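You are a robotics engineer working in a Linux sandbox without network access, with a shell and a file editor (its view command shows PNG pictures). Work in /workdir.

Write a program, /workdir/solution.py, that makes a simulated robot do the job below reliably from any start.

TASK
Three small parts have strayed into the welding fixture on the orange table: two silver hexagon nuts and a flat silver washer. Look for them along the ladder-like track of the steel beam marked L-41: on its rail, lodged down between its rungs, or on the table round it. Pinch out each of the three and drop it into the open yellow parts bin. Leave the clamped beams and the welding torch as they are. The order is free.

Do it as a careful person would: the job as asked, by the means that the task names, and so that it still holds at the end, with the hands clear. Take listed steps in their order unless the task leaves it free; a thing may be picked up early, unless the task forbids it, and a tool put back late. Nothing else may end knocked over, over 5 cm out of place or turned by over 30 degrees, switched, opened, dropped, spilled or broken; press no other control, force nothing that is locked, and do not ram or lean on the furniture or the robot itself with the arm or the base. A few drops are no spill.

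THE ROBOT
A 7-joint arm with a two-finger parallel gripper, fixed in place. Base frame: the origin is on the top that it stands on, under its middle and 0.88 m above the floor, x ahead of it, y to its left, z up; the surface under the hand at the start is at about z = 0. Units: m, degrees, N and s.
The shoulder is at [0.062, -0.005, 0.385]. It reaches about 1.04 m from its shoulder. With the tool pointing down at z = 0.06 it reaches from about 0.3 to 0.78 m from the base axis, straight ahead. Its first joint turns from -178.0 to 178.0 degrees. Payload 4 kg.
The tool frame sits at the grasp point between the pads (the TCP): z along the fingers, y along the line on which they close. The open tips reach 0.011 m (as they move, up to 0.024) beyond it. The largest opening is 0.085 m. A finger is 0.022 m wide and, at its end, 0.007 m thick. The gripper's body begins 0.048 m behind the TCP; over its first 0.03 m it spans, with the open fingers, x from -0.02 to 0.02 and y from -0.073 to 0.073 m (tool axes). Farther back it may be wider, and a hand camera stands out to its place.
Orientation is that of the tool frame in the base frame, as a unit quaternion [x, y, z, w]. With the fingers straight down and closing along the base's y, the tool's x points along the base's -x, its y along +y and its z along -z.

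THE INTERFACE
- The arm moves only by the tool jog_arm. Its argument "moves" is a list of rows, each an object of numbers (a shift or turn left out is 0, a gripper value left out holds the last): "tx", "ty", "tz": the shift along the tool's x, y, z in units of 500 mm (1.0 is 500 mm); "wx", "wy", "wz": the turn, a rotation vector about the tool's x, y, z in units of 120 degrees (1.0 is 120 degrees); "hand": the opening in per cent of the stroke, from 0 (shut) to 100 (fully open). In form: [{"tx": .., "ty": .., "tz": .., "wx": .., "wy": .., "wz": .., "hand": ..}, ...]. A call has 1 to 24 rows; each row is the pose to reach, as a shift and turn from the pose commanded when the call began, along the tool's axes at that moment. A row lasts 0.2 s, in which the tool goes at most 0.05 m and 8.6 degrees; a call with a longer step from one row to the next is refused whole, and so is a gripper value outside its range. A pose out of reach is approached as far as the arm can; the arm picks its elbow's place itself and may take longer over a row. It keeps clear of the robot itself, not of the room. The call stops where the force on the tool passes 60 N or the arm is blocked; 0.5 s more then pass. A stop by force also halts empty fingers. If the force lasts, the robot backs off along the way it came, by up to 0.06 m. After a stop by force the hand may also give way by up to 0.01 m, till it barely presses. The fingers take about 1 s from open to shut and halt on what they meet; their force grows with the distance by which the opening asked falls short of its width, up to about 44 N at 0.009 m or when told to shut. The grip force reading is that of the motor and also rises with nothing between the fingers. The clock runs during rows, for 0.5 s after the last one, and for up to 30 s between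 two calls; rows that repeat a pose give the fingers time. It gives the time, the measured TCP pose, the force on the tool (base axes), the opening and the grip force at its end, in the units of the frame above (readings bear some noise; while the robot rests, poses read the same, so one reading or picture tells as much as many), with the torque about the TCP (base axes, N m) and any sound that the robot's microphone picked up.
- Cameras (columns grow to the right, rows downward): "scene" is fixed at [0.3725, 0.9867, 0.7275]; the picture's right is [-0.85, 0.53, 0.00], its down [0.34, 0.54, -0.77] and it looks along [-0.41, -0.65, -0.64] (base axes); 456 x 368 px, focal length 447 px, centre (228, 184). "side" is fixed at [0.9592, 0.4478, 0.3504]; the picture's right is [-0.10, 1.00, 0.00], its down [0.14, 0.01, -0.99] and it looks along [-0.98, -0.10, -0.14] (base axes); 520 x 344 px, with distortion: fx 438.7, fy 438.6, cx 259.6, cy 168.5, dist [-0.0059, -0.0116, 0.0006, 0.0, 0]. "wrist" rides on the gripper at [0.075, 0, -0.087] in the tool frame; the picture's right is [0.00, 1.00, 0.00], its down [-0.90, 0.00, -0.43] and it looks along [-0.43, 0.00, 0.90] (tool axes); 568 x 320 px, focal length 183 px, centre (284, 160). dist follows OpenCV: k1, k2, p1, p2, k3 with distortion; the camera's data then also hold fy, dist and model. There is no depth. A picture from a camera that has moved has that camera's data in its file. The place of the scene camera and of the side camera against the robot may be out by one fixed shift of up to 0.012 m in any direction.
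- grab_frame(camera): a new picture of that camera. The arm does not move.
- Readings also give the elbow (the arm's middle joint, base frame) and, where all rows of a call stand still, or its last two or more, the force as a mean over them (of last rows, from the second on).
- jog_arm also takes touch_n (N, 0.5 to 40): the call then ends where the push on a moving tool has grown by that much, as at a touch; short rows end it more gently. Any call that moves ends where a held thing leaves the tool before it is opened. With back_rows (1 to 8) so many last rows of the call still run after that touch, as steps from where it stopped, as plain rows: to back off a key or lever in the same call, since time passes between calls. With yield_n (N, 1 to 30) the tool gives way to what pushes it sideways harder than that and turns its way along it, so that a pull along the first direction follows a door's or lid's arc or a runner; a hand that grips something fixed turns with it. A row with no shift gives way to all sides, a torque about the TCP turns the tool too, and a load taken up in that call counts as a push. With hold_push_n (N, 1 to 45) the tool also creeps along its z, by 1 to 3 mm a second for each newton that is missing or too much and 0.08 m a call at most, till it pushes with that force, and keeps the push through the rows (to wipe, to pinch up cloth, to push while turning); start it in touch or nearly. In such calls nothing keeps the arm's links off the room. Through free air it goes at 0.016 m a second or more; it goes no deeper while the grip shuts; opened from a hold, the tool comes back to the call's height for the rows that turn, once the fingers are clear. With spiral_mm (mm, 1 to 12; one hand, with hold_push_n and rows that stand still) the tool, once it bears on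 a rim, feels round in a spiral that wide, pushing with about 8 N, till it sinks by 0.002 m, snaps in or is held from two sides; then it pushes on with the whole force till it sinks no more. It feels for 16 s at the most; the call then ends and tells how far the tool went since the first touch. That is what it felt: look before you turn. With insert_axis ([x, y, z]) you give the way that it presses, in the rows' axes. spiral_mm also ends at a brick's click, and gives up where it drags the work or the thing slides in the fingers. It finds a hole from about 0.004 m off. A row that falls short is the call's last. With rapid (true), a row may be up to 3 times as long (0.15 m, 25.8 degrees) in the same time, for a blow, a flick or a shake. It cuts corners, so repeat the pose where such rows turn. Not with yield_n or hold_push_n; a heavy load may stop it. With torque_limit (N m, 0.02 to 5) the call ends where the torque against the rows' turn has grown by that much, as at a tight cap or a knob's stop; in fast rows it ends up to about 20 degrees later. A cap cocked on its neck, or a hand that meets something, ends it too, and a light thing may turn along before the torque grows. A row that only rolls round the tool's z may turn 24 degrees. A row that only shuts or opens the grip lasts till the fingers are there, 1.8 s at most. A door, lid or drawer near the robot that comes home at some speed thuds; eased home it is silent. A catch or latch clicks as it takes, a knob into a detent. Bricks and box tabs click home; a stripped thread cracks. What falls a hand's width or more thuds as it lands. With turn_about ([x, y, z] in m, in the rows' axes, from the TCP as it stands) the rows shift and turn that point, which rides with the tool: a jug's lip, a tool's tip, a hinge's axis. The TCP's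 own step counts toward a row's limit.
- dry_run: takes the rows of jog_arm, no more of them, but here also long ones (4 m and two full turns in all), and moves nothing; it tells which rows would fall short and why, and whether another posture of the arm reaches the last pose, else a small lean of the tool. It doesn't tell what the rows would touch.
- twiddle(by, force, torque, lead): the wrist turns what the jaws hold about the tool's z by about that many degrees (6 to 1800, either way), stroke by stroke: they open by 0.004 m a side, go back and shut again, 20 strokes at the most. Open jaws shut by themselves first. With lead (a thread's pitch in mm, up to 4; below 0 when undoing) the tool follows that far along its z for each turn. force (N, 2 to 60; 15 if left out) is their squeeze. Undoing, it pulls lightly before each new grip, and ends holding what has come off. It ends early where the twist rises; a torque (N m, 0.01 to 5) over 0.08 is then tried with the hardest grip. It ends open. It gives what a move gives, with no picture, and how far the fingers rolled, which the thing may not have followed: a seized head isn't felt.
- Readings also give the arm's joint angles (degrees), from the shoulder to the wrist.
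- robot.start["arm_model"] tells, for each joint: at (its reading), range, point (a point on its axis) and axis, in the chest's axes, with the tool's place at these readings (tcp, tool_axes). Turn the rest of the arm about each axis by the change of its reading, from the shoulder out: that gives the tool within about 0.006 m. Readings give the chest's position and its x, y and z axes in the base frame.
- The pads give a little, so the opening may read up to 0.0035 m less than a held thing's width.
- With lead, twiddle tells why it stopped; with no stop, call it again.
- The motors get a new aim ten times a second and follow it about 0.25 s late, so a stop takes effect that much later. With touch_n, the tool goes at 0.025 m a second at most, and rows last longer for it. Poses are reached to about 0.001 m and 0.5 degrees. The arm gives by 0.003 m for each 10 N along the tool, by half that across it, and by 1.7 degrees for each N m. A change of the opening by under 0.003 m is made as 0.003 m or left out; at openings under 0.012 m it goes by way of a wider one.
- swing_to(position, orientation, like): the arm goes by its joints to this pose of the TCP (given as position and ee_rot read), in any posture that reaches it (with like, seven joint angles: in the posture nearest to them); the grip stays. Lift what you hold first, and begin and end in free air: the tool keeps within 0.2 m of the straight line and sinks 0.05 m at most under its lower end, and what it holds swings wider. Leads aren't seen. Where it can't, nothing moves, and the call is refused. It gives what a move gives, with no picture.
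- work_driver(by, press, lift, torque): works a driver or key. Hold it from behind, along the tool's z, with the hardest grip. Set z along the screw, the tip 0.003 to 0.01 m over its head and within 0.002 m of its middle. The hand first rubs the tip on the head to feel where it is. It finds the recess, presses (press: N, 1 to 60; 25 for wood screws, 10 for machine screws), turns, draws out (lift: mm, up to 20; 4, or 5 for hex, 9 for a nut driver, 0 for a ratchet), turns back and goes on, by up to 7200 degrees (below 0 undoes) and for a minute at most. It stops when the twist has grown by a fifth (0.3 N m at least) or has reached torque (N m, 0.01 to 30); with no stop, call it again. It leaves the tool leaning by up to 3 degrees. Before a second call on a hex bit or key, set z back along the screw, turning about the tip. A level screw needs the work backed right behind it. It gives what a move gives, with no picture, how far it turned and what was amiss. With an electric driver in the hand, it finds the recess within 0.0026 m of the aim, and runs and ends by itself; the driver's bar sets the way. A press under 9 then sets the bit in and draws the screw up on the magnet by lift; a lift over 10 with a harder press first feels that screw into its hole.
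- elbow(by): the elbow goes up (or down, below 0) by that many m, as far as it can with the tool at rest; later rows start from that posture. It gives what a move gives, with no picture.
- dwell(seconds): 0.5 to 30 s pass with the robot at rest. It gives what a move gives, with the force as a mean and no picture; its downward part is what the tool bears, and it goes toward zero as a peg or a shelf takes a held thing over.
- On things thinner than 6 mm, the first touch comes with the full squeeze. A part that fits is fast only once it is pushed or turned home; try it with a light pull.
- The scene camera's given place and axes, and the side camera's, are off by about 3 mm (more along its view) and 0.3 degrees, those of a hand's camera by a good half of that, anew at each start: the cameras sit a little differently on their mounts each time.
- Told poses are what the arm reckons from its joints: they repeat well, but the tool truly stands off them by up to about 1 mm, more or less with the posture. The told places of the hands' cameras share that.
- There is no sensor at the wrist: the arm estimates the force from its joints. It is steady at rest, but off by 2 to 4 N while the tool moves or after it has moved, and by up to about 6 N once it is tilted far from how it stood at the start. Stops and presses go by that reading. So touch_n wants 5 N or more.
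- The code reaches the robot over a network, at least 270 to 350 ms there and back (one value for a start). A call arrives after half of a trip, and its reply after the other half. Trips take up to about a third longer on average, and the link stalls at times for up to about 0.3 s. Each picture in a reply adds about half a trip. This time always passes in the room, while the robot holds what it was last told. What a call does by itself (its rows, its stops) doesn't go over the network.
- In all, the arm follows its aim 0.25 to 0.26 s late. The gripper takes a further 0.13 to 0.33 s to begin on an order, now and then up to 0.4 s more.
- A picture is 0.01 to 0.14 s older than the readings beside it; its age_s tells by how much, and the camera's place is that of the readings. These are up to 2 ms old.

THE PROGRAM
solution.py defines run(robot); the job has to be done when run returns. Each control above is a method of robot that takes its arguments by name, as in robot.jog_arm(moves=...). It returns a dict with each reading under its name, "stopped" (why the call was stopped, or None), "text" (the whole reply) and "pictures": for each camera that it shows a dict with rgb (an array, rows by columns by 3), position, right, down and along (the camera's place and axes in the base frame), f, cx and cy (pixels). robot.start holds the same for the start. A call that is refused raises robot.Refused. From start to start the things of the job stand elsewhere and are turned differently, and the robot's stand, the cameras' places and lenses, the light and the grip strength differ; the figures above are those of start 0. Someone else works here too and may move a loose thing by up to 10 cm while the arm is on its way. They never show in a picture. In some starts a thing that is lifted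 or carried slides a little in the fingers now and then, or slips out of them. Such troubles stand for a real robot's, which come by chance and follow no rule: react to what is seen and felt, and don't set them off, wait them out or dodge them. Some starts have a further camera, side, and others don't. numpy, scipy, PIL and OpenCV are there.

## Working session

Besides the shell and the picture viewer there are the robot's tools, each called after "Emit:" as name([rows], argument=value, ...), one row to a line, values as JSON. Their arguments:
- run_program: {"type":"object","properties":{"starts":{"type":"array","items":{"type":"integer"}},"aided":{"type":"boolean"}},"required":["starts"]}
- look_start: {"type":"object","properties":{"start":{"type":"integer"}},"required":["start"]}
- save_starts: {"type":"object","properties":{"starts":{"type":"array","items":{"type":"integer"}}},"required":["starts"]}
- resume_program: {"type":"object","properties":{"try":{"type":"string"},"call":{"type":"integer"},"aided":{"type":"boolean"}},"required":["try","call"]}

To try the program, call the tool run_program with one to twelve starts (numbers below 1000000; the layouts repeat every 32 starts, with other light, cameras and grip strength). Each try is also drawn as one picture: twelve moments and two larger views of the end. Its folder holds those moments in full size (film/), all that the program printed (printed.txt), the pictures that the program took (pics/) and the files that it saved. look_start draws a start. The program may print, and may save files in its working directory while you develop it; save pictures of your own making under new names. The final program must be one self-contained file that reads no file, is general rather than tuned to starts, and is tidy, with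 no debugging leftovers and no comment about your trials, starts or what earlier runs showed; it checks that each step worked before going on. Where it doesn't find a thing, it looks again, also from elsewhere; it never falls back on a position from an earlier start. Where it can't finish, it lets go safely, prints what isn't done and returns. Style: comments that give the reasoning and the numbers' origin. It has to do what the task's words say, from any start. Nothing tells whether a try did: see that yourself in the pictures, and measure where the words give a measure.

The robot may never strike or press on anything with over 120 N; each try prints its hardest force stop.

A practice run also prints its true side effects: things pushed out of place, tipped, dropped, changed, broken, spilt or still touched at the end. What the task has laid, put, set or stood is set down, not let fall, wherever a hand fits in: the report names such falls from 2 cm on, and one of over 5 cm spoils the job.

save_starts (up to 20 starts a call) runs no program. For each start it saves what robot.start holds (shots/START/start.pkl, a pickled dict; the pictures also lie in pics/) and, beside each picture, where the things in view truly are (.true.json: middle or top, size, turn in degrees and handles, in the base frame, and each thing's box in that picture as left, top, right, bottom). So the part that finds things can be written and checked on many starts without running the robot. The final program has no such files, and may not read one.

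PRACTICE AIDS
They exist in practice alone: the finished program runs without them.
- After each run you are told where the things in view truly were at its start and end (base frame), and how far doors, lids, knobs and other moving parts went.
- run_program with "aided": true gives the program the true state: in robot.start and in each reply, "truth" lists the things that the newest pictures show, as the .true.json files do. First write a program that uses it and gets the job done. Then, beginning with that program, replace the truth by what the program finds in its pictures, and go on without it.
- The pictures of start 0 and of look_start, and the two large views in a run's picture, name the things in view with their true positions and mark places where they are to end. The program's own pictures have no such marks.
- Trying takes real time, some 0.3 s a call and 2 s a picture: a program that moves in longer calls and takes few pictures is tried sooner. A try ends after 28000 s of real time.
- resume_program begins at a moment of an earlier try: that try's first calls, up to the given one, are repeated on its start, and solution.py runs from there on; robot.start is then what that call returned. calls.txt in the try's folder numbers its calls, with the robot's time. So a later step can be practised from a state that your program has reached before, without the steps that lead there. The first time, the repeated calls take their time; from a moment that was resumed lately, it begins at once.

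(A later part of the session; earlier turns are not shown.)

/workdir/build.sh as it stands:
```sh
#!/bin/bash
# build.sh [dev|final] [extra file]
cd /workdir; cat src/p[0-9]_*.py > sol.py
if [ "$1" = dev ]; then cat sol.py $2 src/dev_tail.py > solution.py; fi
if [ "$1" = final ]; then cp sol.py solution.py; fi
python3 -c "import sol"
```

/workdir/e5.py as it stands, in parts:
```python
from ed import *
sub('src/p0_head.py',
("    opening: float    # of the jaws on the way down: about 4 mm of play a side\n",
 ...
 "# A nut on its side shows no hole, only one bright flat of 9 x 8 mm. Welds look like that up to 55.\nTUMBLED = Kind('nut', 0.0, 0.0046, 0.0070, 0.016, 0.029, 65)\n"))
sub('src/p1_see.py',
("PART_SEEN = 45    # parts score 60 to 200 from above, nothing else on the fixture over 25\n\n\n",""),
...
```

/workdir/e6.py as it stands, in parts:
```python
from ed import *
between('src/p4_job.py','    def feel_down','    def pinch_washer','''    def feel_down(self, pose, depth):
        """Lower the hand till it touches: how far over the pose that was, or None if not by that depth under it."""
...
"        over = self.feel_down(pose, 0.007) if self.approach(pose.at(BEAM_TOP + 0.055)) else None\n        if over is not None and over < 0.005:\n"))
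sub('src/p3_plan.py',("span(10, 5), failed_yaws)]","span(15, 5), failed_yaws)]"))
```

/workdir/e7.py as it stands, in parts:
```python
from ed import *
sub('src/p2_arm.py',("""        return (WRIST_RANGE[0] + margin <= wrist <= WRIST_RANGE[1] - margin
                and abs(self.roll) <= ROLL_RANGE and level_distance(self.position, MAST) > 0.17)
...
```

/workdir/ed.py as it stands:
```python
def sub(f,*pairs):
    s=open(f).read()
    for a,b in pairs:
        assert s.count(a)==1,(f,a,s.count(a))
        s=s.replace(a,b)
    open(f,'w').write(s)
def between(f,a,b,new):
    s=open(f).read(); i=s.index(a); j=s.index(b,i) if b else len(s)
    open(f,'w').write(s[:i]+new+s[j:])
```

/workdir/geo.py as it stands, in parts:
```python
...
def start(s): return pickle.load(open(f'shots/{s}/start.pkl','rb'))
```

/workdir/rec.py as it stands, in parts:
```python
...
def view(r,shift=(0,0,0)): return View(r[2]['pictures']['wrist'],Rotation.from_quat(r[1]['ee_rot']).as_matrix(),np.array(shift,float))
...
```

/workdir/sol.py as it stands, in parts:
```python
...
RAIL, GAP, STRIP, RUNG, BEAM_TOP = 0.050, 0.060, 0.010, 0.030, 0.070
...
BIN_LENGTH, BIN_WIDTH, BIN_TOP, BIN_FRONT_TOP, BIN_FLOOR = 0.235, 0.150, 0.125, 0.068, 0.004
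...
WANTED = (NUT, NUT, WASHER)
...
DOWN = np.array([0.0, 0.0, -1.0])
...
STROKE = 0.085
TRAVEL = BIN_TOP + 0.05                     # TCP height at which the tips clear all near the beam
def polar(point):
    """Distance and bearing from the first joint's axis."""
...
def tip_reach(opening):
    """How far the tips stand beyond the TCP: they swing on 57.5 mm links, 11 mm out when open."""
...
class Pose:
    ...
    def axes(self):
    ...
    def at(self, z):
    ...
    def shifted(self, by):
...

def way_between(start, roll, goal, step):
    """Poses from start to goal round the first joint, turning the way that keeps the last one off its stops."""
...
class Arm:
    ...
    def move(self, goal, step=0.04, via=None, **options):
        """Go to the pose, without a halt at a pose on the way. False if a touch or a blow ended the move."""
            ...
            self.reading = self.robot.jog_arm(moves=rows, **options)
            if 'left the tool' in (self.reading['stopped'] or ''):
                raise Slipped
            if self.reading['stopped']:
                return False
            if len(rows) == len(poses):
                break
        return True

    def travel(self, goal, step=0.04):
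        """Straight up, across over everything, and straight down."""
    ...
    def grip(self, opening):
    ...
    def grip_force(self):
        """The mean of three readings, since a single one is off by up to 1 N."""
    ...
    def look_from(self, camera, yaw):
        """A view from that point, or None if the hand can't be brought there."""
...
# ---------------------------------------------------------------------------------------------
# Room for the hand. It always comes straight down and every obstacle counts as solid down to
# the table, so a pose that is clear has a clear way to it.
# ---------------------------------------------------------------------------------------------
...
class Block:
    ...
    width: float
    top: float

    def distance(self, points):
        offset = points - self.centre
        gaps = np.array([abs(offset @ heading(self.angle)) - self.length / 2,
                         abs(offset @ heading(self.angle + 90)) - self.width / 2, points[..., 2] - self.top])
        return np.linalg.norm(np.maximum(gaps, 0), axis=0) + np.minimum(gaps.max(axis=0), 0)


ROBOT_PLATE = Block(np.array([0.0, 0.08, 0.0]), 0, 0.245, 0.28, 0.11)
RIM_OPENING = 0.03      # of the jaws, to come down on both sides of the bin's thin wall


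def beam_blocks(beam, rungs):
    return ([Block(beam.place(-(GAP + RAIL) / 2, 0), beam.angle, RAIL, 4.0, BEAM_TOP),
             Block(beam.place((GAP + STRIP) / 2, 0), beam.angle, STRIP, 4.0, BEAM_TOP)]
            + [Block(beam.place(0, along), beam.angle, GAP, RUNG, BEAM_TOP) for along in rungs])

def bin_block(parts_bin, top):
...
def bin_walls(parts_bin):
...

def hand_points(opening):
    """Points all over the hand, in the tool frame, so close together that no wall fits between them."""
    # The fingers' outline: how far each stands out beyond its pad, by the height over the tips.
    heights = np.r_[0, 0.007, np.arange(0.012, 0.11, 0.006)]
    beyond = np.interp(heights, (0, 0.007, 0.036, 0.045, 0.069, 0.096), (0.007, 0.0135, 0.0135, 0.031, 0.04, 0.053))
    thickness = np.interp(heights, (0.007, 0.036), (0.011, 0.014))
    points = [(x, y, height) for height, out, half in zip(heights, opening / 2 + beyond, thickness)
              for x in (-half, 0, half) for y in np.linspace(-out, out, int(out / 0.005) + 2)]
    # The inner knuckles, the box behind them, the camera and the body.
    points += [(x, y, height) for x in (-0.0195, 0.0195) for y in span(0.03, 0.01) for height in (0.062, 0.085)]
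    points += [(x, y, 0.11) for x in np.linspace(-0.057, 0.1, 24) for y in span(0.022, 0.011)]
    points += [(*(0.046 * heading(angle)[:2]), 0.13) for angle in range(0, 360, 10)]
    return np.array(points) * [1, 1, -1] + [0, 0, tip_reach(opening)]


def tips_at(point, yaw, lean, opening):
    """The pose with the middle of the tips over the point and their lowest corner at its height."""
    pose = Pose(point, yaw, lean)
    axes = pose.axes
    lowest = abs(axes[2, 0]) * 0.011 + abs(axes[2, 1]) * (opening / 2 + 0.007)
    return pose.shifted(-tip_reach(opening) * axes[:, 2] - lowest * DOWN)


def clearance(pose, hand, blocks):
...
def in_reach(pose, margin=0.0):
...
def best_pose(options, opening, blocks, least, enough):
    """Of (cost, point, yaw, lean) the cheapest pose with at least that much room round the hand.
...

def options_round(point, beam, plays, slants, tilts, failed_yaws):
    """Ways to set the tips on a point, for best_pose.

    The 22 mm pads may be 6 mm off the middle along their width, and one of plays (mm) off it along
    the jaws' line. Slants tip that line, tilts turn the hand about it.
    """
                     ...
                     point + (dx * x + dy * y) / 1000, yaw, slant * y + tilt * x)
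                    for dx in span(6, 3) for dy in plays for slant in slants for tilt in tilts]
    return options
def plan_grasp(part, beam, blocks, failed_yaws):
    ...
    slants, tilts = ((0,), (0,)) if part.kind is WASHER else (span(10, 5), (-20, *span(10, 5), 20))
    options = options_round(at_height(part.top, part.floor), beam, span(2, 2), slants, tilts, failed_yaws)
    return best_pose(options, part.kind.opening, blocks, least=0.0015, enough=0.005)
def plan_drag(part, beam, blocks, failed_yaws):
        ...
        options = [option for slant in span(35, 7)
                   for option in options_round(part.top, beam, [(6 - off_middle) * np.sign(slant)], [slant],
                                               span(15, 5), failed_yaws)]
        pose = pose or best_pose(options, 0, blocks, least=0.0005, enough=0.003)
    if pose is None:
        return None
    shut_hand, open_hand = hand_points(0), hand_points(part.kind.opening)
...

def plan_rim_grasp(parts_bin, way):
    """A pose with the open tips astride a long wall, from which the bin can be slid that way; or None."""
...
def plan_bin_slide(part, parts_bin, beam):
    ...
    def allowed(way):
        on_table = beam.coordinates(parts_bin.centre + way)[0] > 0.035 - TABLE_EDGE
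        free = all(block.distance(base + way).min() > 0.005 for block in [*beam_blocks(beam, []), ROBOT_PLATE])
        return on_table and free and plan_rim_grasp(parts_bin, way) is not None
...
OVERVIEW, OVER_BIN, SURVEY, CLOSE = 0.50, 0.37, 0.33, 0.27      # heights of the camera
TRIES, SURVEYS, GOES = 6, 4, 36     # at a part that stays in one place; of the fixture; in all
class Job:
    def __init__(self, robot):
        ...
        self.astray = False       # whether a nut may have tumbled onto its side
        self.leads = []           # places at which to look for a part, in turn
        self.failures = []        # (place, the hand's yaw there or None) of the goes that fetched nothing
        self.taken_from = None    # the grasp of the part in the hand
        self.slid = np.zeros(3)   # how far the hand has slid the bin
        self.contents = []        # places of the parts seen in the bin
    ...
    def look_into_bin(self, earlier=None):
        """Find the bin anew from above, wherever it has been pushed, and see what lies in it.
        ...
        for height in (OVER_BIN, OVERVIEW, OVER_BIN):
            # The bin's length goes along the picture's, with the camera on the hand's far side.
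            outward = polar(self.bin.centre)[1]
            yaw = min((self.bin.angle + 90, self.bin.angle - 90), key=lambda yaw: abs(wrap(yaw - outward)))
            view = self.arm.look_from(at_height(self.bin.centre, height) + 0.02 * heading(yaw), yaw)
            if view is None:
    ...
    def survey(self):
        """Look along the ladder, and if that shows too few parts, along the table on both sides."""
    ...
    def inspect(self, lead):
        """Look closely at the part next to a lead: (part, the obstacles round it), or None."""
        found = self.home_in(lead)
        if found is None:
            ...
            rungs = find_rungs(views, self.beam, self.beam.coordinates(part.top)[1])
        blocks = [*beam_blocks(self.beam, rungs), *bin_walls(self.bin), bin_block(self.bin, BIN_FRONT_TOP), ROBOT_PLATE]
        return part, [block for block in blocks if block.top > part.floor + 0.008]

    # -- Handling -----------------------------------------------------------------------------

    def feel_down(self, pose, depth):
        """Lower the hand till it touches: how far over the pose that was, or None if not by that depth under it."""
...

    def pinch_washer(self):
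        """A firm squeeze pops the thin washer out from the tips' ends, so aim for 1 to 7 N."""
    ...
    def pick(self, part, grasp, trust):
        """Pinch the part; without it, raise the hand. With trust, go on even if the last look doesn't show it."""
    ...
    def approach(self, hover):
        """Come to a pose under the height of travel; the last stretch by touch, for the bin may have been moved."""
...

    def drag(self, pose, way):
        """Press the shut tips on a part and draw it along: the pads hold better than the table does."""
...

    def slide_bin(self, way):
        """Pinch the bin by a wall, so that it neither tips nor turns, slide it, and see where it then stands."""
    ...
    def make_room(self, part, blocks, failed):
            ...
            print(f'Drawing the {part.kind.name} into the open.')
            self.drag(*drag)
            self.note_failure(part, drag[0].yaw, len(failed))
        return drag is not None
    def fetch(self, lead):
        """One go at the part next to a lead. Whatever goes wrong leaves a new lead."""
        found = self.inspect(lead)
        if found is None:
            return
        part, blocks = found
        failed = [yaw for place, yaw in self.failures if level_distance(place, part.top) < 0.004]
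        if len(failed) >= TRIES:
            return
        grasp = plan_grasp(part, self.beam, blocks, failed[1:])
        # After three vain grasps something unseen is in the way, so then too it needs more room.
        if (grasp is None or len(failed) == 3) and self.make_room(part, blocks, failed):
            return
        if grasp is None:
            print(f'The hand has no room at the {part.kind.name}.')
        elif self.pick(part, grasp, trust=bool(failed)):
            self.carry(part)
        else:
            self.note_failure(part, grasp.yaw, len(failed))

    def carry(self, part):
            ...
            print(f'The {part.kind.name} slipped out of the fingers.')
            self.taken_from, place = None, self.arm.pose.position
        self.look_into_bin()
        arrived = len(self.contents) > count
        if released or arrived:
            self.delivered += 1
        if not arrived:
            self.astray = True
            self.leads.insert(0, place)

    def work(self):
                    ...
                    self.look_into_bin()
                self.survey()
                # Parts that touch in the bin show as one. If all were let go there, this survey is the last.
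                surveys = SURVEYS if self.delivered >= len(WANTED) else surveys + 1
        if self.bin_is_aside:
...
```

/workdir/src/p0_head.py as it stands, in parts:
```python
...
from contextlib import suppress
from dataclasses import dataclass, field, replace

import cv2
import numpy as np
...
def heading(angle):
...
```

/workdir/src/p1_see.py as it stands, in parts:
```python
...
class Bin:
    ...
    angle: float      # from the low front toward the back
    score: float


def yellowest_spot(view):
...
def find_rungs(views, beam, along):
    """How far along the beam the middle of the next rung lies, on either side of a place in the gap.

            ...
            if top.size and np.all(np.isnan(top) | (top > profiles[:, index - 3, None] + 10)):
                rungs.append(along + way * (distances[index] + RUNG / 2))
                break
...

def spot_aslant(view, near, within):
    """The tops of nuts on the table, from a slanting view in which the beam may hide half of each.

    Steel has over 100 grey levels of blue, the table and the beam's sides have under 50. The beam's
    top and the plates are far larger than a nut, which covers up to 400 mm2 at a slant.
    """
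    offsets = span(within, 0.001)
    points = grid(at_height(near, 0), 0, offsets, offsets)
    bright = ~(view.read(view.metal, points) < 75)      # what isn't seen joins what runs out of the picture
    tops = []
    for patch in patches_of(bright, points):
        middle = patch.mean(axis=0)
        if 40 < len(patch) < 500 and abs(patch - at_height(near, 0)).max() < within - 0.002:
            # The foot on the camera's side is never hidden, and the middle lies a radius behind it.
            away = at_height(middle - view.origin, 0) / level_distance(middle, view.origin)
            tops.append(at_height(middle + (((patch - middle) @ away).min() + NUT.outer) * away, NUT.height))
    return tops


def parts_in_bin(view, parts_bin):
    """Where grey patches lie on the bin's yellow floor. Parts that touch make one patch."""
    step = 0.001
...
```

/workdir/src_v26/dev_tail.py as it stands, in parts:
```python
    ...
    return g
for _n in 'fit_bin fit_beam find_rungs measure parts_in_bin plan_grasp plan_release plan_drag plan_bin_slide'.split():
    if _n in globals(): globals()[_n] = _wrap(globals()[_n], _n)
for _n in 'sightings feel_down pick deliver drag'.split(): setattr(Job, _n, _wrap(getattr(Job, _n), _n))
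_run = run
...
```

```bash
cd /workdir; python3 - <<'P'
from ed import *
sub('src/p1_see.py',
("""    score: float
    seen_from: float = None     # if it lies under the beam: the way to the side from which it shows
""","""    score: float
"""),
('''    """How far along the beam the middle of the next rung lies, on either side of a place in the gap.''',
 '''    """The middle of the next rung on either side of a place in the gap.'''),
("rungs.append(along + way * (distances[index] + RUNG / 2))","rungs.append(beam.place(0, along + way * (distances[index] + RUNG / 2)))"))
between('src/p1_see.py','def spot_aslant','def parts_in_bin','''def spot_aslant(view, near, within):
    """The tops of nuts on the table, from a slanting view in which the beam may hide most of each.

    Steel has over 100 grey levels of blue, the table and the beam's sides have under 50. The beam's
    top and the plates are far longer than a nut, which a slant stretches to 30 mm at most.
    """
    offsets = span(within, 0.001)
    points = grid(at_height(near, NUT.height / 2), 0, offsets, offsets)
    bright = np.nan_to_num(view.read(view.metal, points), nan=255) > 75
    bright[[0, -1]] = bright[:, [0, -1]] = True     # whatever runs out of sight joins one long patch
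    tops = []
    for patch in patches_of(bright, points):
        middle = patch.mean(axis=0)
        if len(patch) > 30 and np.linalg.norm(patch - middle, axis=1).max() < 0.017:
            # The edge on the camera's side is never hidden, and the middle lies a radius behind it.
            away = at_height(middle - view.origin, 0) / level_distance(middle, view.origin)
            tops.append(at_height(middle + (((patch - middle) @ away).min() + NUT.outer) * away, NUT.height))
    return tops


''')

sub('src/p2_arm.py',
("""def way_between(""",'''def yaw_across(angle, camera):
    """The yaw that lays the picture's length along this angle, with the camera on the hand's far side."""
    return min((angle + 90, angle - 90), key=lambda yaw: abs(wrap(yaw - polar(camera)[1])))


def way_between('''),
("""            if 'left the tool' in (self.reading['stopped'] or ''):
                raise Slipped
            if self.reading['stopped']:
                return False
            if len(rows) == len(poses):
                break
""","""            if 'left the tool' in (self.reading['stopped'] or ''):
                # With a light grip the robot may report a loss while the part still holds the jaws apart.
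                if self.opening < 0.002 or self.grip_force() < 1:
                    raise Slipped
            elif self.reading['stopped']:
                return False
            elif len(rows) == len(poses):
                break
"""))

sub('src/p3_plan.py',
("""# Room for the hand. It always comes straight down and every obstacle counts as solid down to
# the table, so a pose that is clear has a clear way to it.""",
"""# Room for the hand. It comes straight down and every obstacle counts as solid down to the table,
# so a pose that is clear has a clear way to it. Only to reach under a rung does it go on sideways."""),
("""    top: float

    def distance(self, points):
        offset = points - self.centre
        gaps = np.array([abs(offset @ heading(self.angle)) - self.length / 2,
                         abs(offset @ heading(self.angle + 90)) - self.width / 2, points[..., 2] - self.top])
""","""    top: float
    underside: float = -1.0

    def distance(self, points):
        offset = points - self.centre
        gaps = np.array([abs(offset @ heading(self.angle)) - self.length / 2,
                         abs(offset @ heading(self.angle + 90)) - self.width / 2,
                         np.maximum(points[..., 2] - self.top, self.underside - points[..., 2])])
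"""),
("def beam_blocks(beam, rungs):","def beam_blocks(beam, rungs=(), underside=-1.0):"),
("[Block(beam.place(0, along), beam.angle, GAP, RUNG, BEAM_TOP) for along in rungs])","[Block(rung, beam.angle, GAP, RUNG, BEAM_TOP, underside) for rung in rungs])"),
("beam_blocks(beam, [])","beam_blocks(beam)"))
between('src/p3_plan.py','def hand_points','def tips_at','''def hand_points(opening):
    """Points all over the hand, in the tool frame, so close together that no wall fits between them.

    Only the fully open jaws are left empty, for they are meant to go astride a rung.
    """
    # The fingers' outline: how far each stands out beyond its pad, by the height over the tips.
    heights = np.r_[0, 0.007, np.arange(0.012, 0.11, 0.006)]
    beyond = np.interp(heights, (0, 0.007, 0.036, 0.045, 0.069, 0.096), (0.007, 0.0135, 0.0135, 0.031, 0.04, 0.053))
    thickness = np.interp(heights, (0.007, 0.036), (0.011, 0.014))
    points = []
    for height, out, half in zip(heights, np.minimum(opening / 2 + beyond, 0.075), thickness):
        empty = opening == STROKE and height < 0.062
        places = (-out, -STROKE / 2, STROKE / 2, out) if empty else np.linspace(-out, out, int(out / 0.005) + 2)
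        points += [(x, y, tip_reach(opening) - height) for x in (-half, 0, half) for y in places]
    # The inner knuckles, the box behind them, the camera and the body.
    points += [(x, y, tip_reach(opening) - height)
               for x in (-0.0195, 0.0195) for y in span(0.03, 0.01) for height in (0.062, 0.085)]
    points += [(x, y, -0.086) for x in np.linspace(-0.057, 0.1, 24) for y in span(0.022, 0.011)]
    points += [(*(0.046 * heading(angle)[:2]), -0.106) for angle in range(0, 360, 10)]
    return np.array(points)


''')
sub('src/p3_plan.py',
("def options_round(point, beam, plays, slants, tilts, failed_yaws):","def options_round(point, beam, asides, plays, slants, tilts, failed_yaws):"),
("""    The 22 mm pads may be 6 mm off the middle along their width, and one of plays (mm) off it along
    the jaws' line. Slants tip that line, tilts turn the hand about it.""",
"""    The pads may be off it by one of asides (mm) along their 22 mm width, and by one of plays (mm)
    along the jaws' line. Slants tip that line, tilts turn the hand about it."""),
("for dx in span(6, 3) for dy in plays","for dx in asides for dy in plays"),
("options_round(at_height(part.top, part.floor), beam, span(2, 2), slants, tilts, failed_yaws)","options_round(at_height(part.top, part.floor), beam, span(6, 3), span(2, 2), slants, tilts, failed_yaws)"),
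("""                   for option in options_round(part.top, beam, [(6 - off_middle) * np.sign(slant)], [slant],
                                               span(15, 5), failed_yaws)]
        pose = pose or best_pose(options, 0, blocks, least=0.0005, enough=0.003)
    if pose is None:
""","""                   for option in options_round(part.top, beam, span(6, 3), [(6 - off_middle) * np.sign(slant)],
                                               [slant], span(15, 5), failed_yaws)]
        pose = pose or best_pose(options, 0, blocks, least=0.0005, enough=0.003)
    if pose is None:
        # Of a nut that lies half under the rail or the strip, the pads' narrow side still reaches the rim.
        options = options_round(part.top, beam, span(18, 1), [0], [0], span(10, 5), failed_yaws)
        pose = best_pose(options, 0, blocks, least=0.0015, enough=0.003)
    if pose is None:
"""),
("""def plan_rim_grasp(""",'''def plan_hook(part, beam, cell):
    """How to bring a nut under or behind a rung toward this cell: (way in, pose on the nut, way), or None.

    The open jaws go astride the rung at a slant, so that the lower finger's tip reaches 22 mm under it.
    That draws the nut out from the cell's side, or else pushes it nearer from the far side.
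    """
    rung = min(cell, key=lambda rung: level_distance(rung, part.top))
    home = beam.angle + 90 * np.sign(beam.coordinates(np.mean(cell, axis=0) - rung + beam.origin)[1])
    if not -0.05 < (part.top - rung) @ heading(home) < RUNG / 2 + 0.005:
        return None
    slant, hand = 47, hand_points(STROKE)
    solid, hollow = beam_blocks(beam, cell), beam_blocks(beam, cell, BEAM_TOP - RUNG)
    lower_tip = (STROKE / 2 + 0.007) * np.cos(np.radians(slant))
    for side, lengths in ((home, [0.055]), (home + 180, np.arange(0.05, 0.009, -0.005))):
        # The finger may stand 6 mm off the nut's middle either way, but no farther than it must.
        for length, back, aside, turn in product(lengths, (0, 3, 6), sorted(span(9, 3), key=abs), (-90, 90)):
            point = part.top + (back / 1000 - lower_tip) * heading(side) + aside / 1000 * heading(side + 90)
            pose = tips_at(point, side + turn, -slant * heading(side), STROKE)
            way = length * heading(home)
            entry = pose.shifted(way if side == home else 0.015 * heading(side))
            if (in_reach(entry) and in_reach(pose) and clearance(entry, hand, solid) > 0.002
                    and all(clearance(pose.shifted(share * way), hand, hollow) > 0.002 for share in (0, 0.5, 1))):
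                return entry, pose, way
    return None


def plan_rim_grasp('''))
sub('src/p0_head.py',("from dataclasses import dataclass, field, replace\n","from dataclasses import dataclass, field, replace\nfrom itertools import product\n"))
P
./build.sh; python3 - <<'P'
from sol import *
import time
beam=Beam(np.array([0.242,0.4,0]),0.0,1); cell=[beam.place(0,-0.1),beam.place(0,0.07)]
for y in np.r_[np.arange(0.445,0.53,0.006),np.arange(0.33,0.24,-0.006)]:
  for x in (0.245,0.225):
    t=time.time(); r=plan_hook(Part(NUT,np.array([x,y,0.008]),1),beam,cell)
    print(round(y,3),x,None if r is None else (np.round(r[1].position,3).tolist(),r[1].yaw,np.round(r[1].lean).tolist(),np.round(r[2],3).tolist()),round(time.time()-t,1),end=' | ')
  print()
P
```

```text
0.445 0.245 None 0.0 | 0.445 0.225 None 0.0 | 
0.451 0.245 None 0.2 | 0.451 0.225 None 0.2 | 
0.457 0.245 None 0.2 | 0.457 0.225 None 0.2 | 
0.463 0.245 None 0.2 | 0.463 0.225 None 0.2 | 
0.469 0.245 ([0.245, 0.495, 0.052], np.float64(-180.0), [-0.0, 47.0, -0.0], [0.0, -0.055, 0.0]) 0.0 | 0.469 0.225 ([0.234, 0.495, 0.052], np.float64(-180.0), [-0.0, 47.0, -0.0], [0.0, -0.055, 0.0]) 0.0 | 
0.475 0.245 ([0.245, 0.501, 0.052], np.float64(-180.0), [-0.0, 47.0, -0.0], [0.0, -0.055, 0.0]) 0.0 | 0.475 0.225 ([0.234, 0.501, 0.052], np.float64(-180.0), [-0.0, 47.0, -0.0], [0.0, -0.055, 0.0]) 0.0 | 
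0.481 0.245 ([0.245, 0.504, 0.052], np.float64(-180.0), [-0.0, 47.0, -0.0], [0.0, -0.055, 0.0]) 0.0 | 0.481 0.225 ([0.234, 0.504, 0.052], np.float64(-180.0), [-0.0, 47.0, -0.0], [0.0, -0.055, 0.0]) 0.0 | 
0.487 0.245 None 0.1 | 0.487 0.225 None 0.1 | 
0.493 0.245 None 0.1 | 0.493 0.225 None 0.1 | 
0.499 0.245 None 0.1 | 0.499 0.225 None 0.1 | 
0.505 0.245 None 0.1 | 0.505 0.225 None 0.1 | 
0.511 0.245 None 0.1 | 0.511 0.225 None 0.1 | 
0.517 0.245 None 0.1 | 0.517 0.225 None 0.1 | 
0.523 0.245 None 0.0 | 0.523 0.225 None 0.0 | 
0.529 0.245 None 0.0 | 0.529 0.225 None 0.0 | 
0.33 0.245 None 0.0 | 0.33 0.225 None 0.0 | 
0.324 0.245 None 0.0 | 0.324 0.225 None 0.0 | 
0.318 0.245 None 0.1 | 0.318 0.225 None 0.1 | 
0.312 0.245 None 0.1 | 0.312 0.225 None 0.1 | 
0.306 0.245 None 0.1 | 0.306 0.225 None 0.1 | 
0.3 0.245 ([0.245, 0.274, 0.052], np.float64(0.0), [-0.0, -47.0, -0.0], [0.0, 0.055, 0.0]) 0.0 | 0.3 0.225 ([0.234, 0.274, 0.052], np.float64(0.0), [-0.0, -47.0, -0.0], [0.0, 0.055, 0.0]) 0.0 | 
0.294 0.245 ([0.245, 0.268, 0.052], np.float64(0.0), [-0.0, -47.0, -0.0], [0.0, 0.055, 0.0]) 0.0 | 0.294 0.225 ([0.234, 0.268, 0.052], np.float64(0.0), [-0.0, -47.0, -0.0], [0.0, 0.055, 0.0]) 0.0 | 
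0.288 0.245 ([0.245, 0.268, 0.052], np.float64(0.0), [-0.0, -47.0, -0.0], [0.0, 0.055, 0.0]) 0.0 | 0.288 0.225 ([0.234, 0.268, 0.052], np.float64(0.0), [-0.0, -47.0, -0.0], [0.0, 0.055, 0.0]) 0.0 | 
0.282 0.245 None 0.1 | 0.282 0.225 None 0.1 | 
0.276 0.245 None 0.1 | 0.276 0.225 None 0.1 | 
0.27 0.245 None 0.1 | 0.27 0.225 None 0.1 | 
0.264 0.245 None 0.1 | 0.264 0.225 None 0.1 | 
0.258 0.245 None 0.1 | 0.258 0.225 None 0.1 | 
0.252 0.245 None 0.1 | 0.252 0.225 None 0.1 | 
0.246 0.245 None 0.0 | 0.246 0.225 None 0.0 | 
0.24 0.245 None 0.0 | 0.24 0.225 None 0.0 | 
```

```bash
cd /workdir; python3 - <<'P'
from ed import *
between('src/p3_plan.py','def plan_hook','def plan_rim_grasp','''def plan_hook(part, beam, cell):
    """How to bring a nut under or behind a rung toward the cell between two rungs: (pose, way), or None.

    The open jaws go astride the rung at a slant, so that the lower finger's tip reaches up to 22 mm
    under it. That draws the nut out from the cell's side, or else pushes it nearer from the far side.
    """
    rung = min(cell, key=lambda rung: level_distance(rung, part.top))
    home = beam.angle + 90 * np.sign((np.mean(cell, axis=0) - rung) @ heading(beam.angle + 90))
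    if not -0.05 < (part.top - rung) @ heading(home) < RUNG / 2 + 0.005:
        return None
    hand, solid, hollow = hand_points(STROKE), beam_blocks(beam, cell), beam_blocks(beam, cell, BEAM_TOP - RUNG)
    # The longest way first. The tip may stand some millimetres off the nut's middle, if it must.
    for side, length, slant, back, aside, yaw in product(
            (home, home + 180), np.arange(0.055, 0.009, -0.005), (47, 33, 19), (0, 0.003, 0.006),
            (0, -0.004, 0.004, -0.008, 0.008), (beam.angle, beam.angle + 180)):
        lower_tip = (STROKE / 2 + 0.007) * np.cos(np.radians(slant))
        point = part.top + (back - lower_tip) * heading(side) + aside * heading(beam.angle)
        pose, way = tips_at(point, yaw, -slant * heading(side), STROKE), length * heading(home)
        inside = [pose, pose.shifted(way)]
        outside = [end.shifted(-RUN_IN * pose.axes[:, 2]) for end in inside]
        if (all(in_reach(end) for end in inside + outside) and all(clearance(end, hand, hollow) > 0.002 for end in inside)
                and all(clearance(end, hand, solid) > 0.002 for end in outside)):
            return pose, way
    return None


''')
sub('src/p3_plan.py',
("""RIM_OPENING = 0.03      # of the jaws, to come down on both sides of the bin's thin wall
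""","""RIM_OPENING = 0.03      # of the jaws, to come down on both sides of the bin's thin wall
RUN_IN = 0.045          # the last stretch to a part that is to be dragged; it takes a tip under a rung
"""))
sub('src/p4_job.py',
("""        self.leads = []           # places at which to look for a part, in turn
""","""        self.leads = []           # places at which to look for a part, in turn
        self.losses = []          # places at which a nut was lost on the way
        self.open_cell = None     # the rungs round a cell in which the hand has had room for a pinch
"""),
("""            outward = polar(self.bin.centre)[1]
            yaw = min((self.bin.angle + 90, self.bin.angle - 90), key=lambda yaw: abs(wrap(yaw - outward)))
""","""            yaw = yaw_across(self.bin.angle, self.bin.centre)
"""),
("""            # The bin's length goes along the picture's, with the camera on the hand's far side.
""",""),
('''(part, the obstacles round it), or None."""
        found = self.home_in''','''(part, the rungs round it), or None."""
        found = self.home_in'''),
("""        blocks = [*beam_blocks(self.beam, rungs), *bin_walls(self.bin), bin_block(self.bin, BIN_FRONT_TOP), ROBOT_PLATE]
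        return part, [block for block in blocks if block.top > part.floor + 0.008]
""",'''        return part, rungs

    def peer(self, lead):
        """Look under the beam round a lead, from all sides, for a lost nut: (nut, the known rungs), or None."""
        _, along = self.beam.coordinates(lead)
        middle, spots = self.beam.place(0, along), []
        # From along the gap, 45 degrees show all that is under a rung. From across it, 30 are the most
        # at which the near wall doesn't hide the far one's foot.
        for across, ahead in ((0, -0.22), (0, -0.15), (-0.14, -0.03), (-0.2, 0.03),
                              (0, 0.15), (0, 0.22), (0.12, 0.03), (0.12, -0.03)):
            camera = self.beam.place(across, along + ahead, CLOSE)
            view = self.arm.look_from(camera, yaw_across(self.beam.angle + (0 if across else 90), camera))
            spots += [(level_distance(camera, top), top) for top in spot_aslant(view, middle, 0.15)] if view else []
        # What shows at one place in two views does lie on the table. The steepest view is the truest.
        for _, top in sorted(spots, key=lambda spot: spot[0]):
            under = -GAP / 2 - RAIL - 0.01 < self.beam.coordinates(top)[0] < GAP / 2 + STRIP + 0.01
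            if under and sum(level_distance(top, other) < 0.006 for _, other in spots) > 1:
                return Part(NUT, top, 0.0), self.open_cell or []
        return None

    def obstacles(self, part, rungs):
        blocks = [*beam_blocks(self.beam, rungs), *bin_walls(self.bin), bin_block(self.bin, BIN_FRONT_TOP), ROBOT_PLATE]
        return [block for block in blocks if block.top > part.floor + 0.008]
'''))
between('src/p4_job.py','    def feel_down','    def pinch_washer','''    def feel_down(self, pose, depth, way=DOWN):
        """Lower the hand till it touches: how far before the pose that was, or None if not by that depth past it."""
        if (self.arm.move(pose.shifted(-0.006 * way), touch_n=8)
                and self.arm.move(pose.shifted(depth * way), step=0.001, touch_n=5)):
            return None
        return (pose.position - self.arm.pose.position) @ way

''')
between('src/p4_job.py','    def drag','    def slide_bin','''    def drag(self, pose, way, opening):
        """Press the tips on a part and draw it along: the pads hold better than the table does."""
        inward = pose.axes[:, 2] if opening else DOWN       # open jaws reach under a rung
        self.arm.grip(opening)
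        if self.approach(pose.shifted(-RUN_IN * inward)):
            over = self.feel_down(pose, 0.007, inward)
            if over is not None and over < 0.005:
                pressed = pose.shifted(0.002 * DOWN - over * inward)      # the arm gives 3 mm for 10 N
                self.arm.move(pressed)
                self.arm.move(pressed.shifted(way), step=0.004, touch_n=20)
            self.arm.move(replace(pose, position=self.arm.pose.position - RUN_IN * inward), step=0.01)
        self.arm.move(self.arm.pose.at(TRAVEL))

''')
sub('src/p4_job.py',
("""            self.drag(*drag)
""","""            self.drag(*drag, 0.0)
"""),
("""        found = self.inspect(lead)
        if found is None:
            return
        part, blocks = found
        failed = [yaw for place, yaw in self.failures if level_distance(place, part.top) < 0.004]
        if len(failed) >= TRIES:
            return
""","""        found = self.inspect(lead)
        if found is None and self.losses and self.delivered < len(WANTED):
            found = self.peer(lead)
        if found is None:
            return
        part, rungs = found
        failed = [yaw for place, yaw in self.failures if level_distance(place, part.top) < 0.004]
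        if len(failed) >= TRIES:
            return
        in_gap = abs(self.beam.coordinates(part.top)[0]) < GAP / 2 and part.floor < 0.005
        hook = plan_hook(part, self.beam, self.open_cell) if in_gap and self.open_cell else None
        if hook is not None:
            print(f'Reaching under a rung for the {part.kind.name}.')
            self.drag(*hook, STROKE)
            self.note_failure(part, None, len(failed))
            return
        blocks = self.obstacles(part, rungs)
"""),
("""        elif self.pick(part, grasp, trust=bool(failed)):
            self.carry(part)
""","""        elif self.pick(part, grasp, trust=bool(failed)):
            if in_gap and len(rungs) == 2:
                self.open_cell = rungs
            self.carry(part)
"""),
("""            self.taken_from, place = None, self.arm.pose.position
        self.look_into_bin()
        arrived = len(self.contents) > count
        if released or arrived:
            self.delivered += 1
""","""            self.taken_from, place = None, self.arm.pose.position
        self.look_into_bin()
        arrived = len(self.contents) > count
        if released or arrived:
            self.delivered += 1
        else:
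            self.losses.append(place)
"""),
("""                self.survey()
                # Parts""","""                self.survey()
                self.leads += self.losses[-1:]
                # Parts"""),
("places at which a nut was lost on the way","places at which a part was lost on the way"))
sub('src/dev_tail.py',("plan_bin_slide'","plan_bin_slide plan_hook spot_aslant'"),("pick deliver drag'","pick deliver drag peer'"))
P
./build.sh; python3 - <<'P'
from sol import *
import time
for off in (0,0.05):
 beam=Beam(np.array([0.242,0.4+off,0]),0.0,1); cell=[beam.place(0,-0.1),beam.place(0,0.07)]
 for y in np.r_[np.arange(0.451,0.52,0.008),np.arange(0.319,0.25,-0.008)]:
  for x in (0.245,0.225):
    t=time.time(); r=plan_hook(Part(NUT,np.array([x,y+off,0.008]),1),beam,cell)
    print(round(y,3),x,None if r is None else (np.round(r[0].position,3).tolist(),int(r[0].yaw),int(r[0].lean[1]),float(np.round(r[1][1],3))),round(time.time()-t,1),end=' | ')
  print()
P
```

```text
0.451 0.245 ([0.245, 0.494, 0.035], 0, 19, -0.04) 0.2 | 0.451 0.225 ([0.229, 0.494, 0.035], 0, 19, -0.04) 0.2 | 
0.459 0.245 ([0.245, 0.499, 0.035], 0, 19, -0.045) 0.2 | 0.459 0.225 ([0.229, 0.499, 0.035], 0, 19, -0.045) 0.1 | 
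0.467 0.245 ([0.245, 0.493, 0.052], 0, 47, -0.045) 0.1 | 0.467 0.225 None 1.0 | 
0.475 0.245 ([0.245, 0.501, 0.052], 0, 47, -0.055) 0.0 | 0.475 0.225 None 1.0 | 
0.483 0.245 ([0.245, 0.503, 0.052], 0, 47, -0.055) 0.0 | 0.483 0.225 None 1.0 | 
0.491 0.245 ([0.245, 0.458, 0.044], 0, -33, -0.02) 0.9 | 0.491 0.225 ([0.229, 0.451, 0.035], 0, -19, -0.01) 1.0 | 
0.499 0.245 ([0.245, 0.469, 0.044], 0, -33, -0.03) 0.8 | 0.499 0.225 ([0.229, 0.462, 0.035], 0, -19, -0.02) 0.9 | 
0.507 0.245 ([0.245, 0.474, 0.044], 0, -33, -0.035) 0.8 | 0.507 0.225 ([0.229, 0.467, 0.035], 0, -19, -0.025) 0.8 | 
0.515 0.245 ([0.245, 0.485, 0.044], 0, -33, -0.045) 0.7 | 0.515 0.225 ([0.229, 0.478, 0.035], 0, -19, -0.035) 0.8 | 
0.319 0.245 ([0.245, 0.276, 0.035], 0, -19, 0.04) 0.3 | 0.319 0.225 ([0.229, 0.276, 0.035], 0, -19, 0.04) 0.2 | 
0.311 0.245 ([0.245, 0.271, 0.035], 0, -19, 0.045) 0.2 | 0.311 0.225 ([0.229, 0.271, 0.035], 0, -19, 0.045) 0.2 | 
0.303 0.245 ([0.245, 0.277, 0.052], 0, -47, 0.045) 0.1 | 0.303 0.225 None 0.8 | 
0.295 0.245 ([0.245, 0.269, 0.052], 0, -47, 0.055) 0.0 | 0.295 0.225 None 0.8 | 
0.287 0.245 ([0.245, 0.267, 0.052], 0, -47, 0.055) 0.0 | 0.287 0.225 None 0.8 | 
0.279 0.245 ([0.245, 0.319, 0.035], 0, 19, 0.01) 0.8 | 0.279 0.225 ([0.229, 0.319, 0.035], 0, 19, 0.01) 0.8 | 
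0.271 0.245 ([0.245, 0.308, 0.035], 0, 19, 0.02) 0.8 | 0.271 0.225 ([0.229, 0.308, 0.035], 0, 19, 0.02) 0.8 | 
0.263 0.245 ([0.245, 0.303, 0.035], 0, 19, 0.025) 0.8 | 0.263 0.225 ([0.229, 0.303, 0.035], 0, 19, 0.025) 0.7 | 
0.255 0.245 ([0.245, 0.292, 0.035], 0, 19, 0.035) 0.7 | 0.255 0.225 ([0.233, 0.292, 0.035], 0, 19, 0.035) 0.6 | 
0.451 0.245 ([0.245, 0.544, 0.035], 0, 19, -0.04) 0.2 | 0.451 0.225 ([0.229, 0.544, 0.035], 0, 19, -0.04) 0.2 | 
0.459 0.245 ([0.245, 0.549, 0.035], 0, 19, -0.045) 0.2 | 0.459 0.225 ([0.229, 0.549, 0.035], 0, 19, -0.045) 0.2 | 
0.467 0.245 ([0.245, 0.543, 0.052], 0, 47, -0.045) 0.1 | 0.467 0.225 None 0.9 | 
0.475 0.245 ([0.245, 0.551, 0.052], 0, 47, -0.055) 0.0 | 0.475 0.225 None 1.0 | 
0.483 0.245 ([0.245, 0.553, 0.052], 0, 47, -0.055) 0.0 | 0.483 0.225 None 1.0 | 
0.491 0.245 ([0.245, 0.505, 0.044], 0, -33, -0.015) 0.9 | 0.491 0.225 ([0.229, 0.501, 0.035], 0, -19, -0.01) 0.9 | 
0.499 0.245 ([0.245, 0.512, 0.035], 0, -19, -0.02) 0.8 | 0.499 0.225 ([0.229, 0.512, 0.035], 0, -19, -0.02) 0.8 | 
0.507 0.245 ([0.245, 0.517, 0.035], 0, -19, -0.025) 0.8 | 0.507 0.225 ([0.229, 0.517, 0.035], 0, -19, -0.025) 0.8 | 
0.515 0.245 ([0.245, 0.528, 0.035], 0, -19, -0.035) 0.7 | 0.515 0.225 ([0.229, 0.528, 0.035], 0, -19, -0.035) 0.7 | 
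0.319 0.245 ([0.245, 0.326, 0.035], 0, -19, 0.04) 0.2 | 0.319 0.225 ([0.229, 0.326, 0.035], 0, -19, 0.04) 0.2 | 
0.311 0.245 ([0.245, 0.321, 0.035], 0, -19, 0.045) 0.2 | 0.311 0.225 ([0.229, 0.321, 0.035], 0, -19, 0.045) 0.2 | 
0.303 0.245 ([0.245, 0.327, 0.052], 0, -47, 0.045) 0.1 | 0.303 0.225 None 1.0 | 
0.295 0.245 ([0.245, 0.319, 0.052], 0, -47, 0.055) 0.0 | 0.295 0.225 None 0.9 | 
0.287 0.245 ([0.245, 0.317, 0.052], 0, -47, 0.055) 0.0 | 0.287 0.225 None 0.9 | 
0.279 0.245 ([0.245, 0.362, 0.044], 0, 33, 0.02) 0.9 | 0.279 0.225 ([0.229, 0.369, 0.035], 0, 19, 0.01) 0.9 | 
0.271 0.245 ([0.245, 0.351, 0.044], 0, 33, 0.03) 0.8 | 0.271 0.225 ([0.229, 0.358, 0.035], 0, 19, 0.02) 0.8 | 
0.263 0.245 ([0.249, 0.346, 0.044], 0, 33, 0.035) 0.7 | 0.263 0.225 ([0.229, 0.353, 0.035], 0, 19, 0.025) 0.8 | 
0.255 0.245 ([0.245, 0.342, 0.035], 0, 19, 0.035) 0.8 | 0.255 0.225 ([0.229, 0.342, 0.035], 0, 19, 0.035) 0.7 | 
```

```bash
cd /workdir; python3 - <<'P'
from ed import *
sub('src/p3_plan.py',("(0, -0.004, 0.004, -0.008, 0.008), (beam","sorted(span(0.012, 0.004), key=abs), (beam"))
P
cat > src/x_cur.py <<'P'

_survey=Job.survey
def _s(self):
    if not self.ladder_views:
        _survey(self); self.leads=[]
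        p=self.arm.robot.start['position']; along=self.beam.coordinates(np.array(p))[1]
        views=[self.arm.look_from(self.beam.place(0,along+d,CLOSE),self.beam.angle) for d in (-0.045,0,0.045)]
        self.open_cell=find_rungs(views,self.beam,along); self.losses=[np.array(p)]; self.astray=True; self.delivered=len(self.contents)
    else: _survey(self)
Job.survey=_s
P
./build.sh dev src/x_cur.py
```

```text
(no output)
```

Emit:
resume_program(try="026_start75", call=75, aided=true)

```text
start 75: the program ran to its end; ended at 540 s after 208 calls; force stops 0; side effects: none; picture: runs/027_start75/film.png
truly, at the start (base frame, m): nut middle [0.235, 0.4, 0.004], turned -90.0 degrees; parts bin middle [0.022, 0.607, 0.063], turned 13.0 degrees; nut middle [0.202, 0.565, 0.074], turned -90.0 degrees; washer middle [0.192, 0.265, 0.071], turned -90.0 degrees; side pusher pad middle [0.657, 0.165, 0.05], slid to 0.001 (shut -0.022, open 0.003); side pusher pad middle [0.307, 0.165, 0.05], slid to 0.001 (shut -0.022, open 0.003); steel beam workpiece middle [0.572, 0.415, 0.045], turned -90.0 degrees; welding torch middle [0.369, -0.013, 0.016], turned -50.0 degrees; welding torch trigger middle [0.38, 0.025, 0.017], slid to -0.0 (shut 0.0, open 0.004)
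truly, at the end (base frame, m): nut middle [0.005, 0.554, 0.012], turned 177.0 degrees; parts bin middle [0.022, 0.607, 0.063], turned 13.0 degrees; nut middle [0.032, 0.568, 0.008], turned -116.0 degrees; washer middle [0.022, 0.606, 0.005], turned -76.0 degrees; steel beam workpiece middle [0.222, 0.415, 0.045], turned -90.0 degrees; side pusher pad middle [0.307, 0.625, 0.05], slid to 0.001 (shut -0.022, open 0.003)
truly, parts that move: side pusher pad slides from -22 (shut) to 3 (open) mm: 1 at the start, 1 to 1 on the way, 1 at the end; welding torch trigger slides from 0 (shut) to 4 (open) mm: -0 at the start, -0 to -0 on the way, -0 at the end; toggle clamp arm turns from -3 (shut) to 78 (open) degrees: -0.1 at the start, -0.1 to -0.1 on the way, -0.1 at the end; clamp piston rod slides from -4 (shut) to 50 (open) mm: -0.1 at the start, -0.1 to -0.1 on the way, -0.1 at the end
Reaching under a rung for the nut.
Reaching under a rung for the nut.
Reaching under a rung for the nut.
Reaching under a rung for the nut.
Reaching under a rung for the nut.
Drawing the nut into the open.
Drawing the nut into the open.
Done: both nuts and the washer lie in the bin.
```

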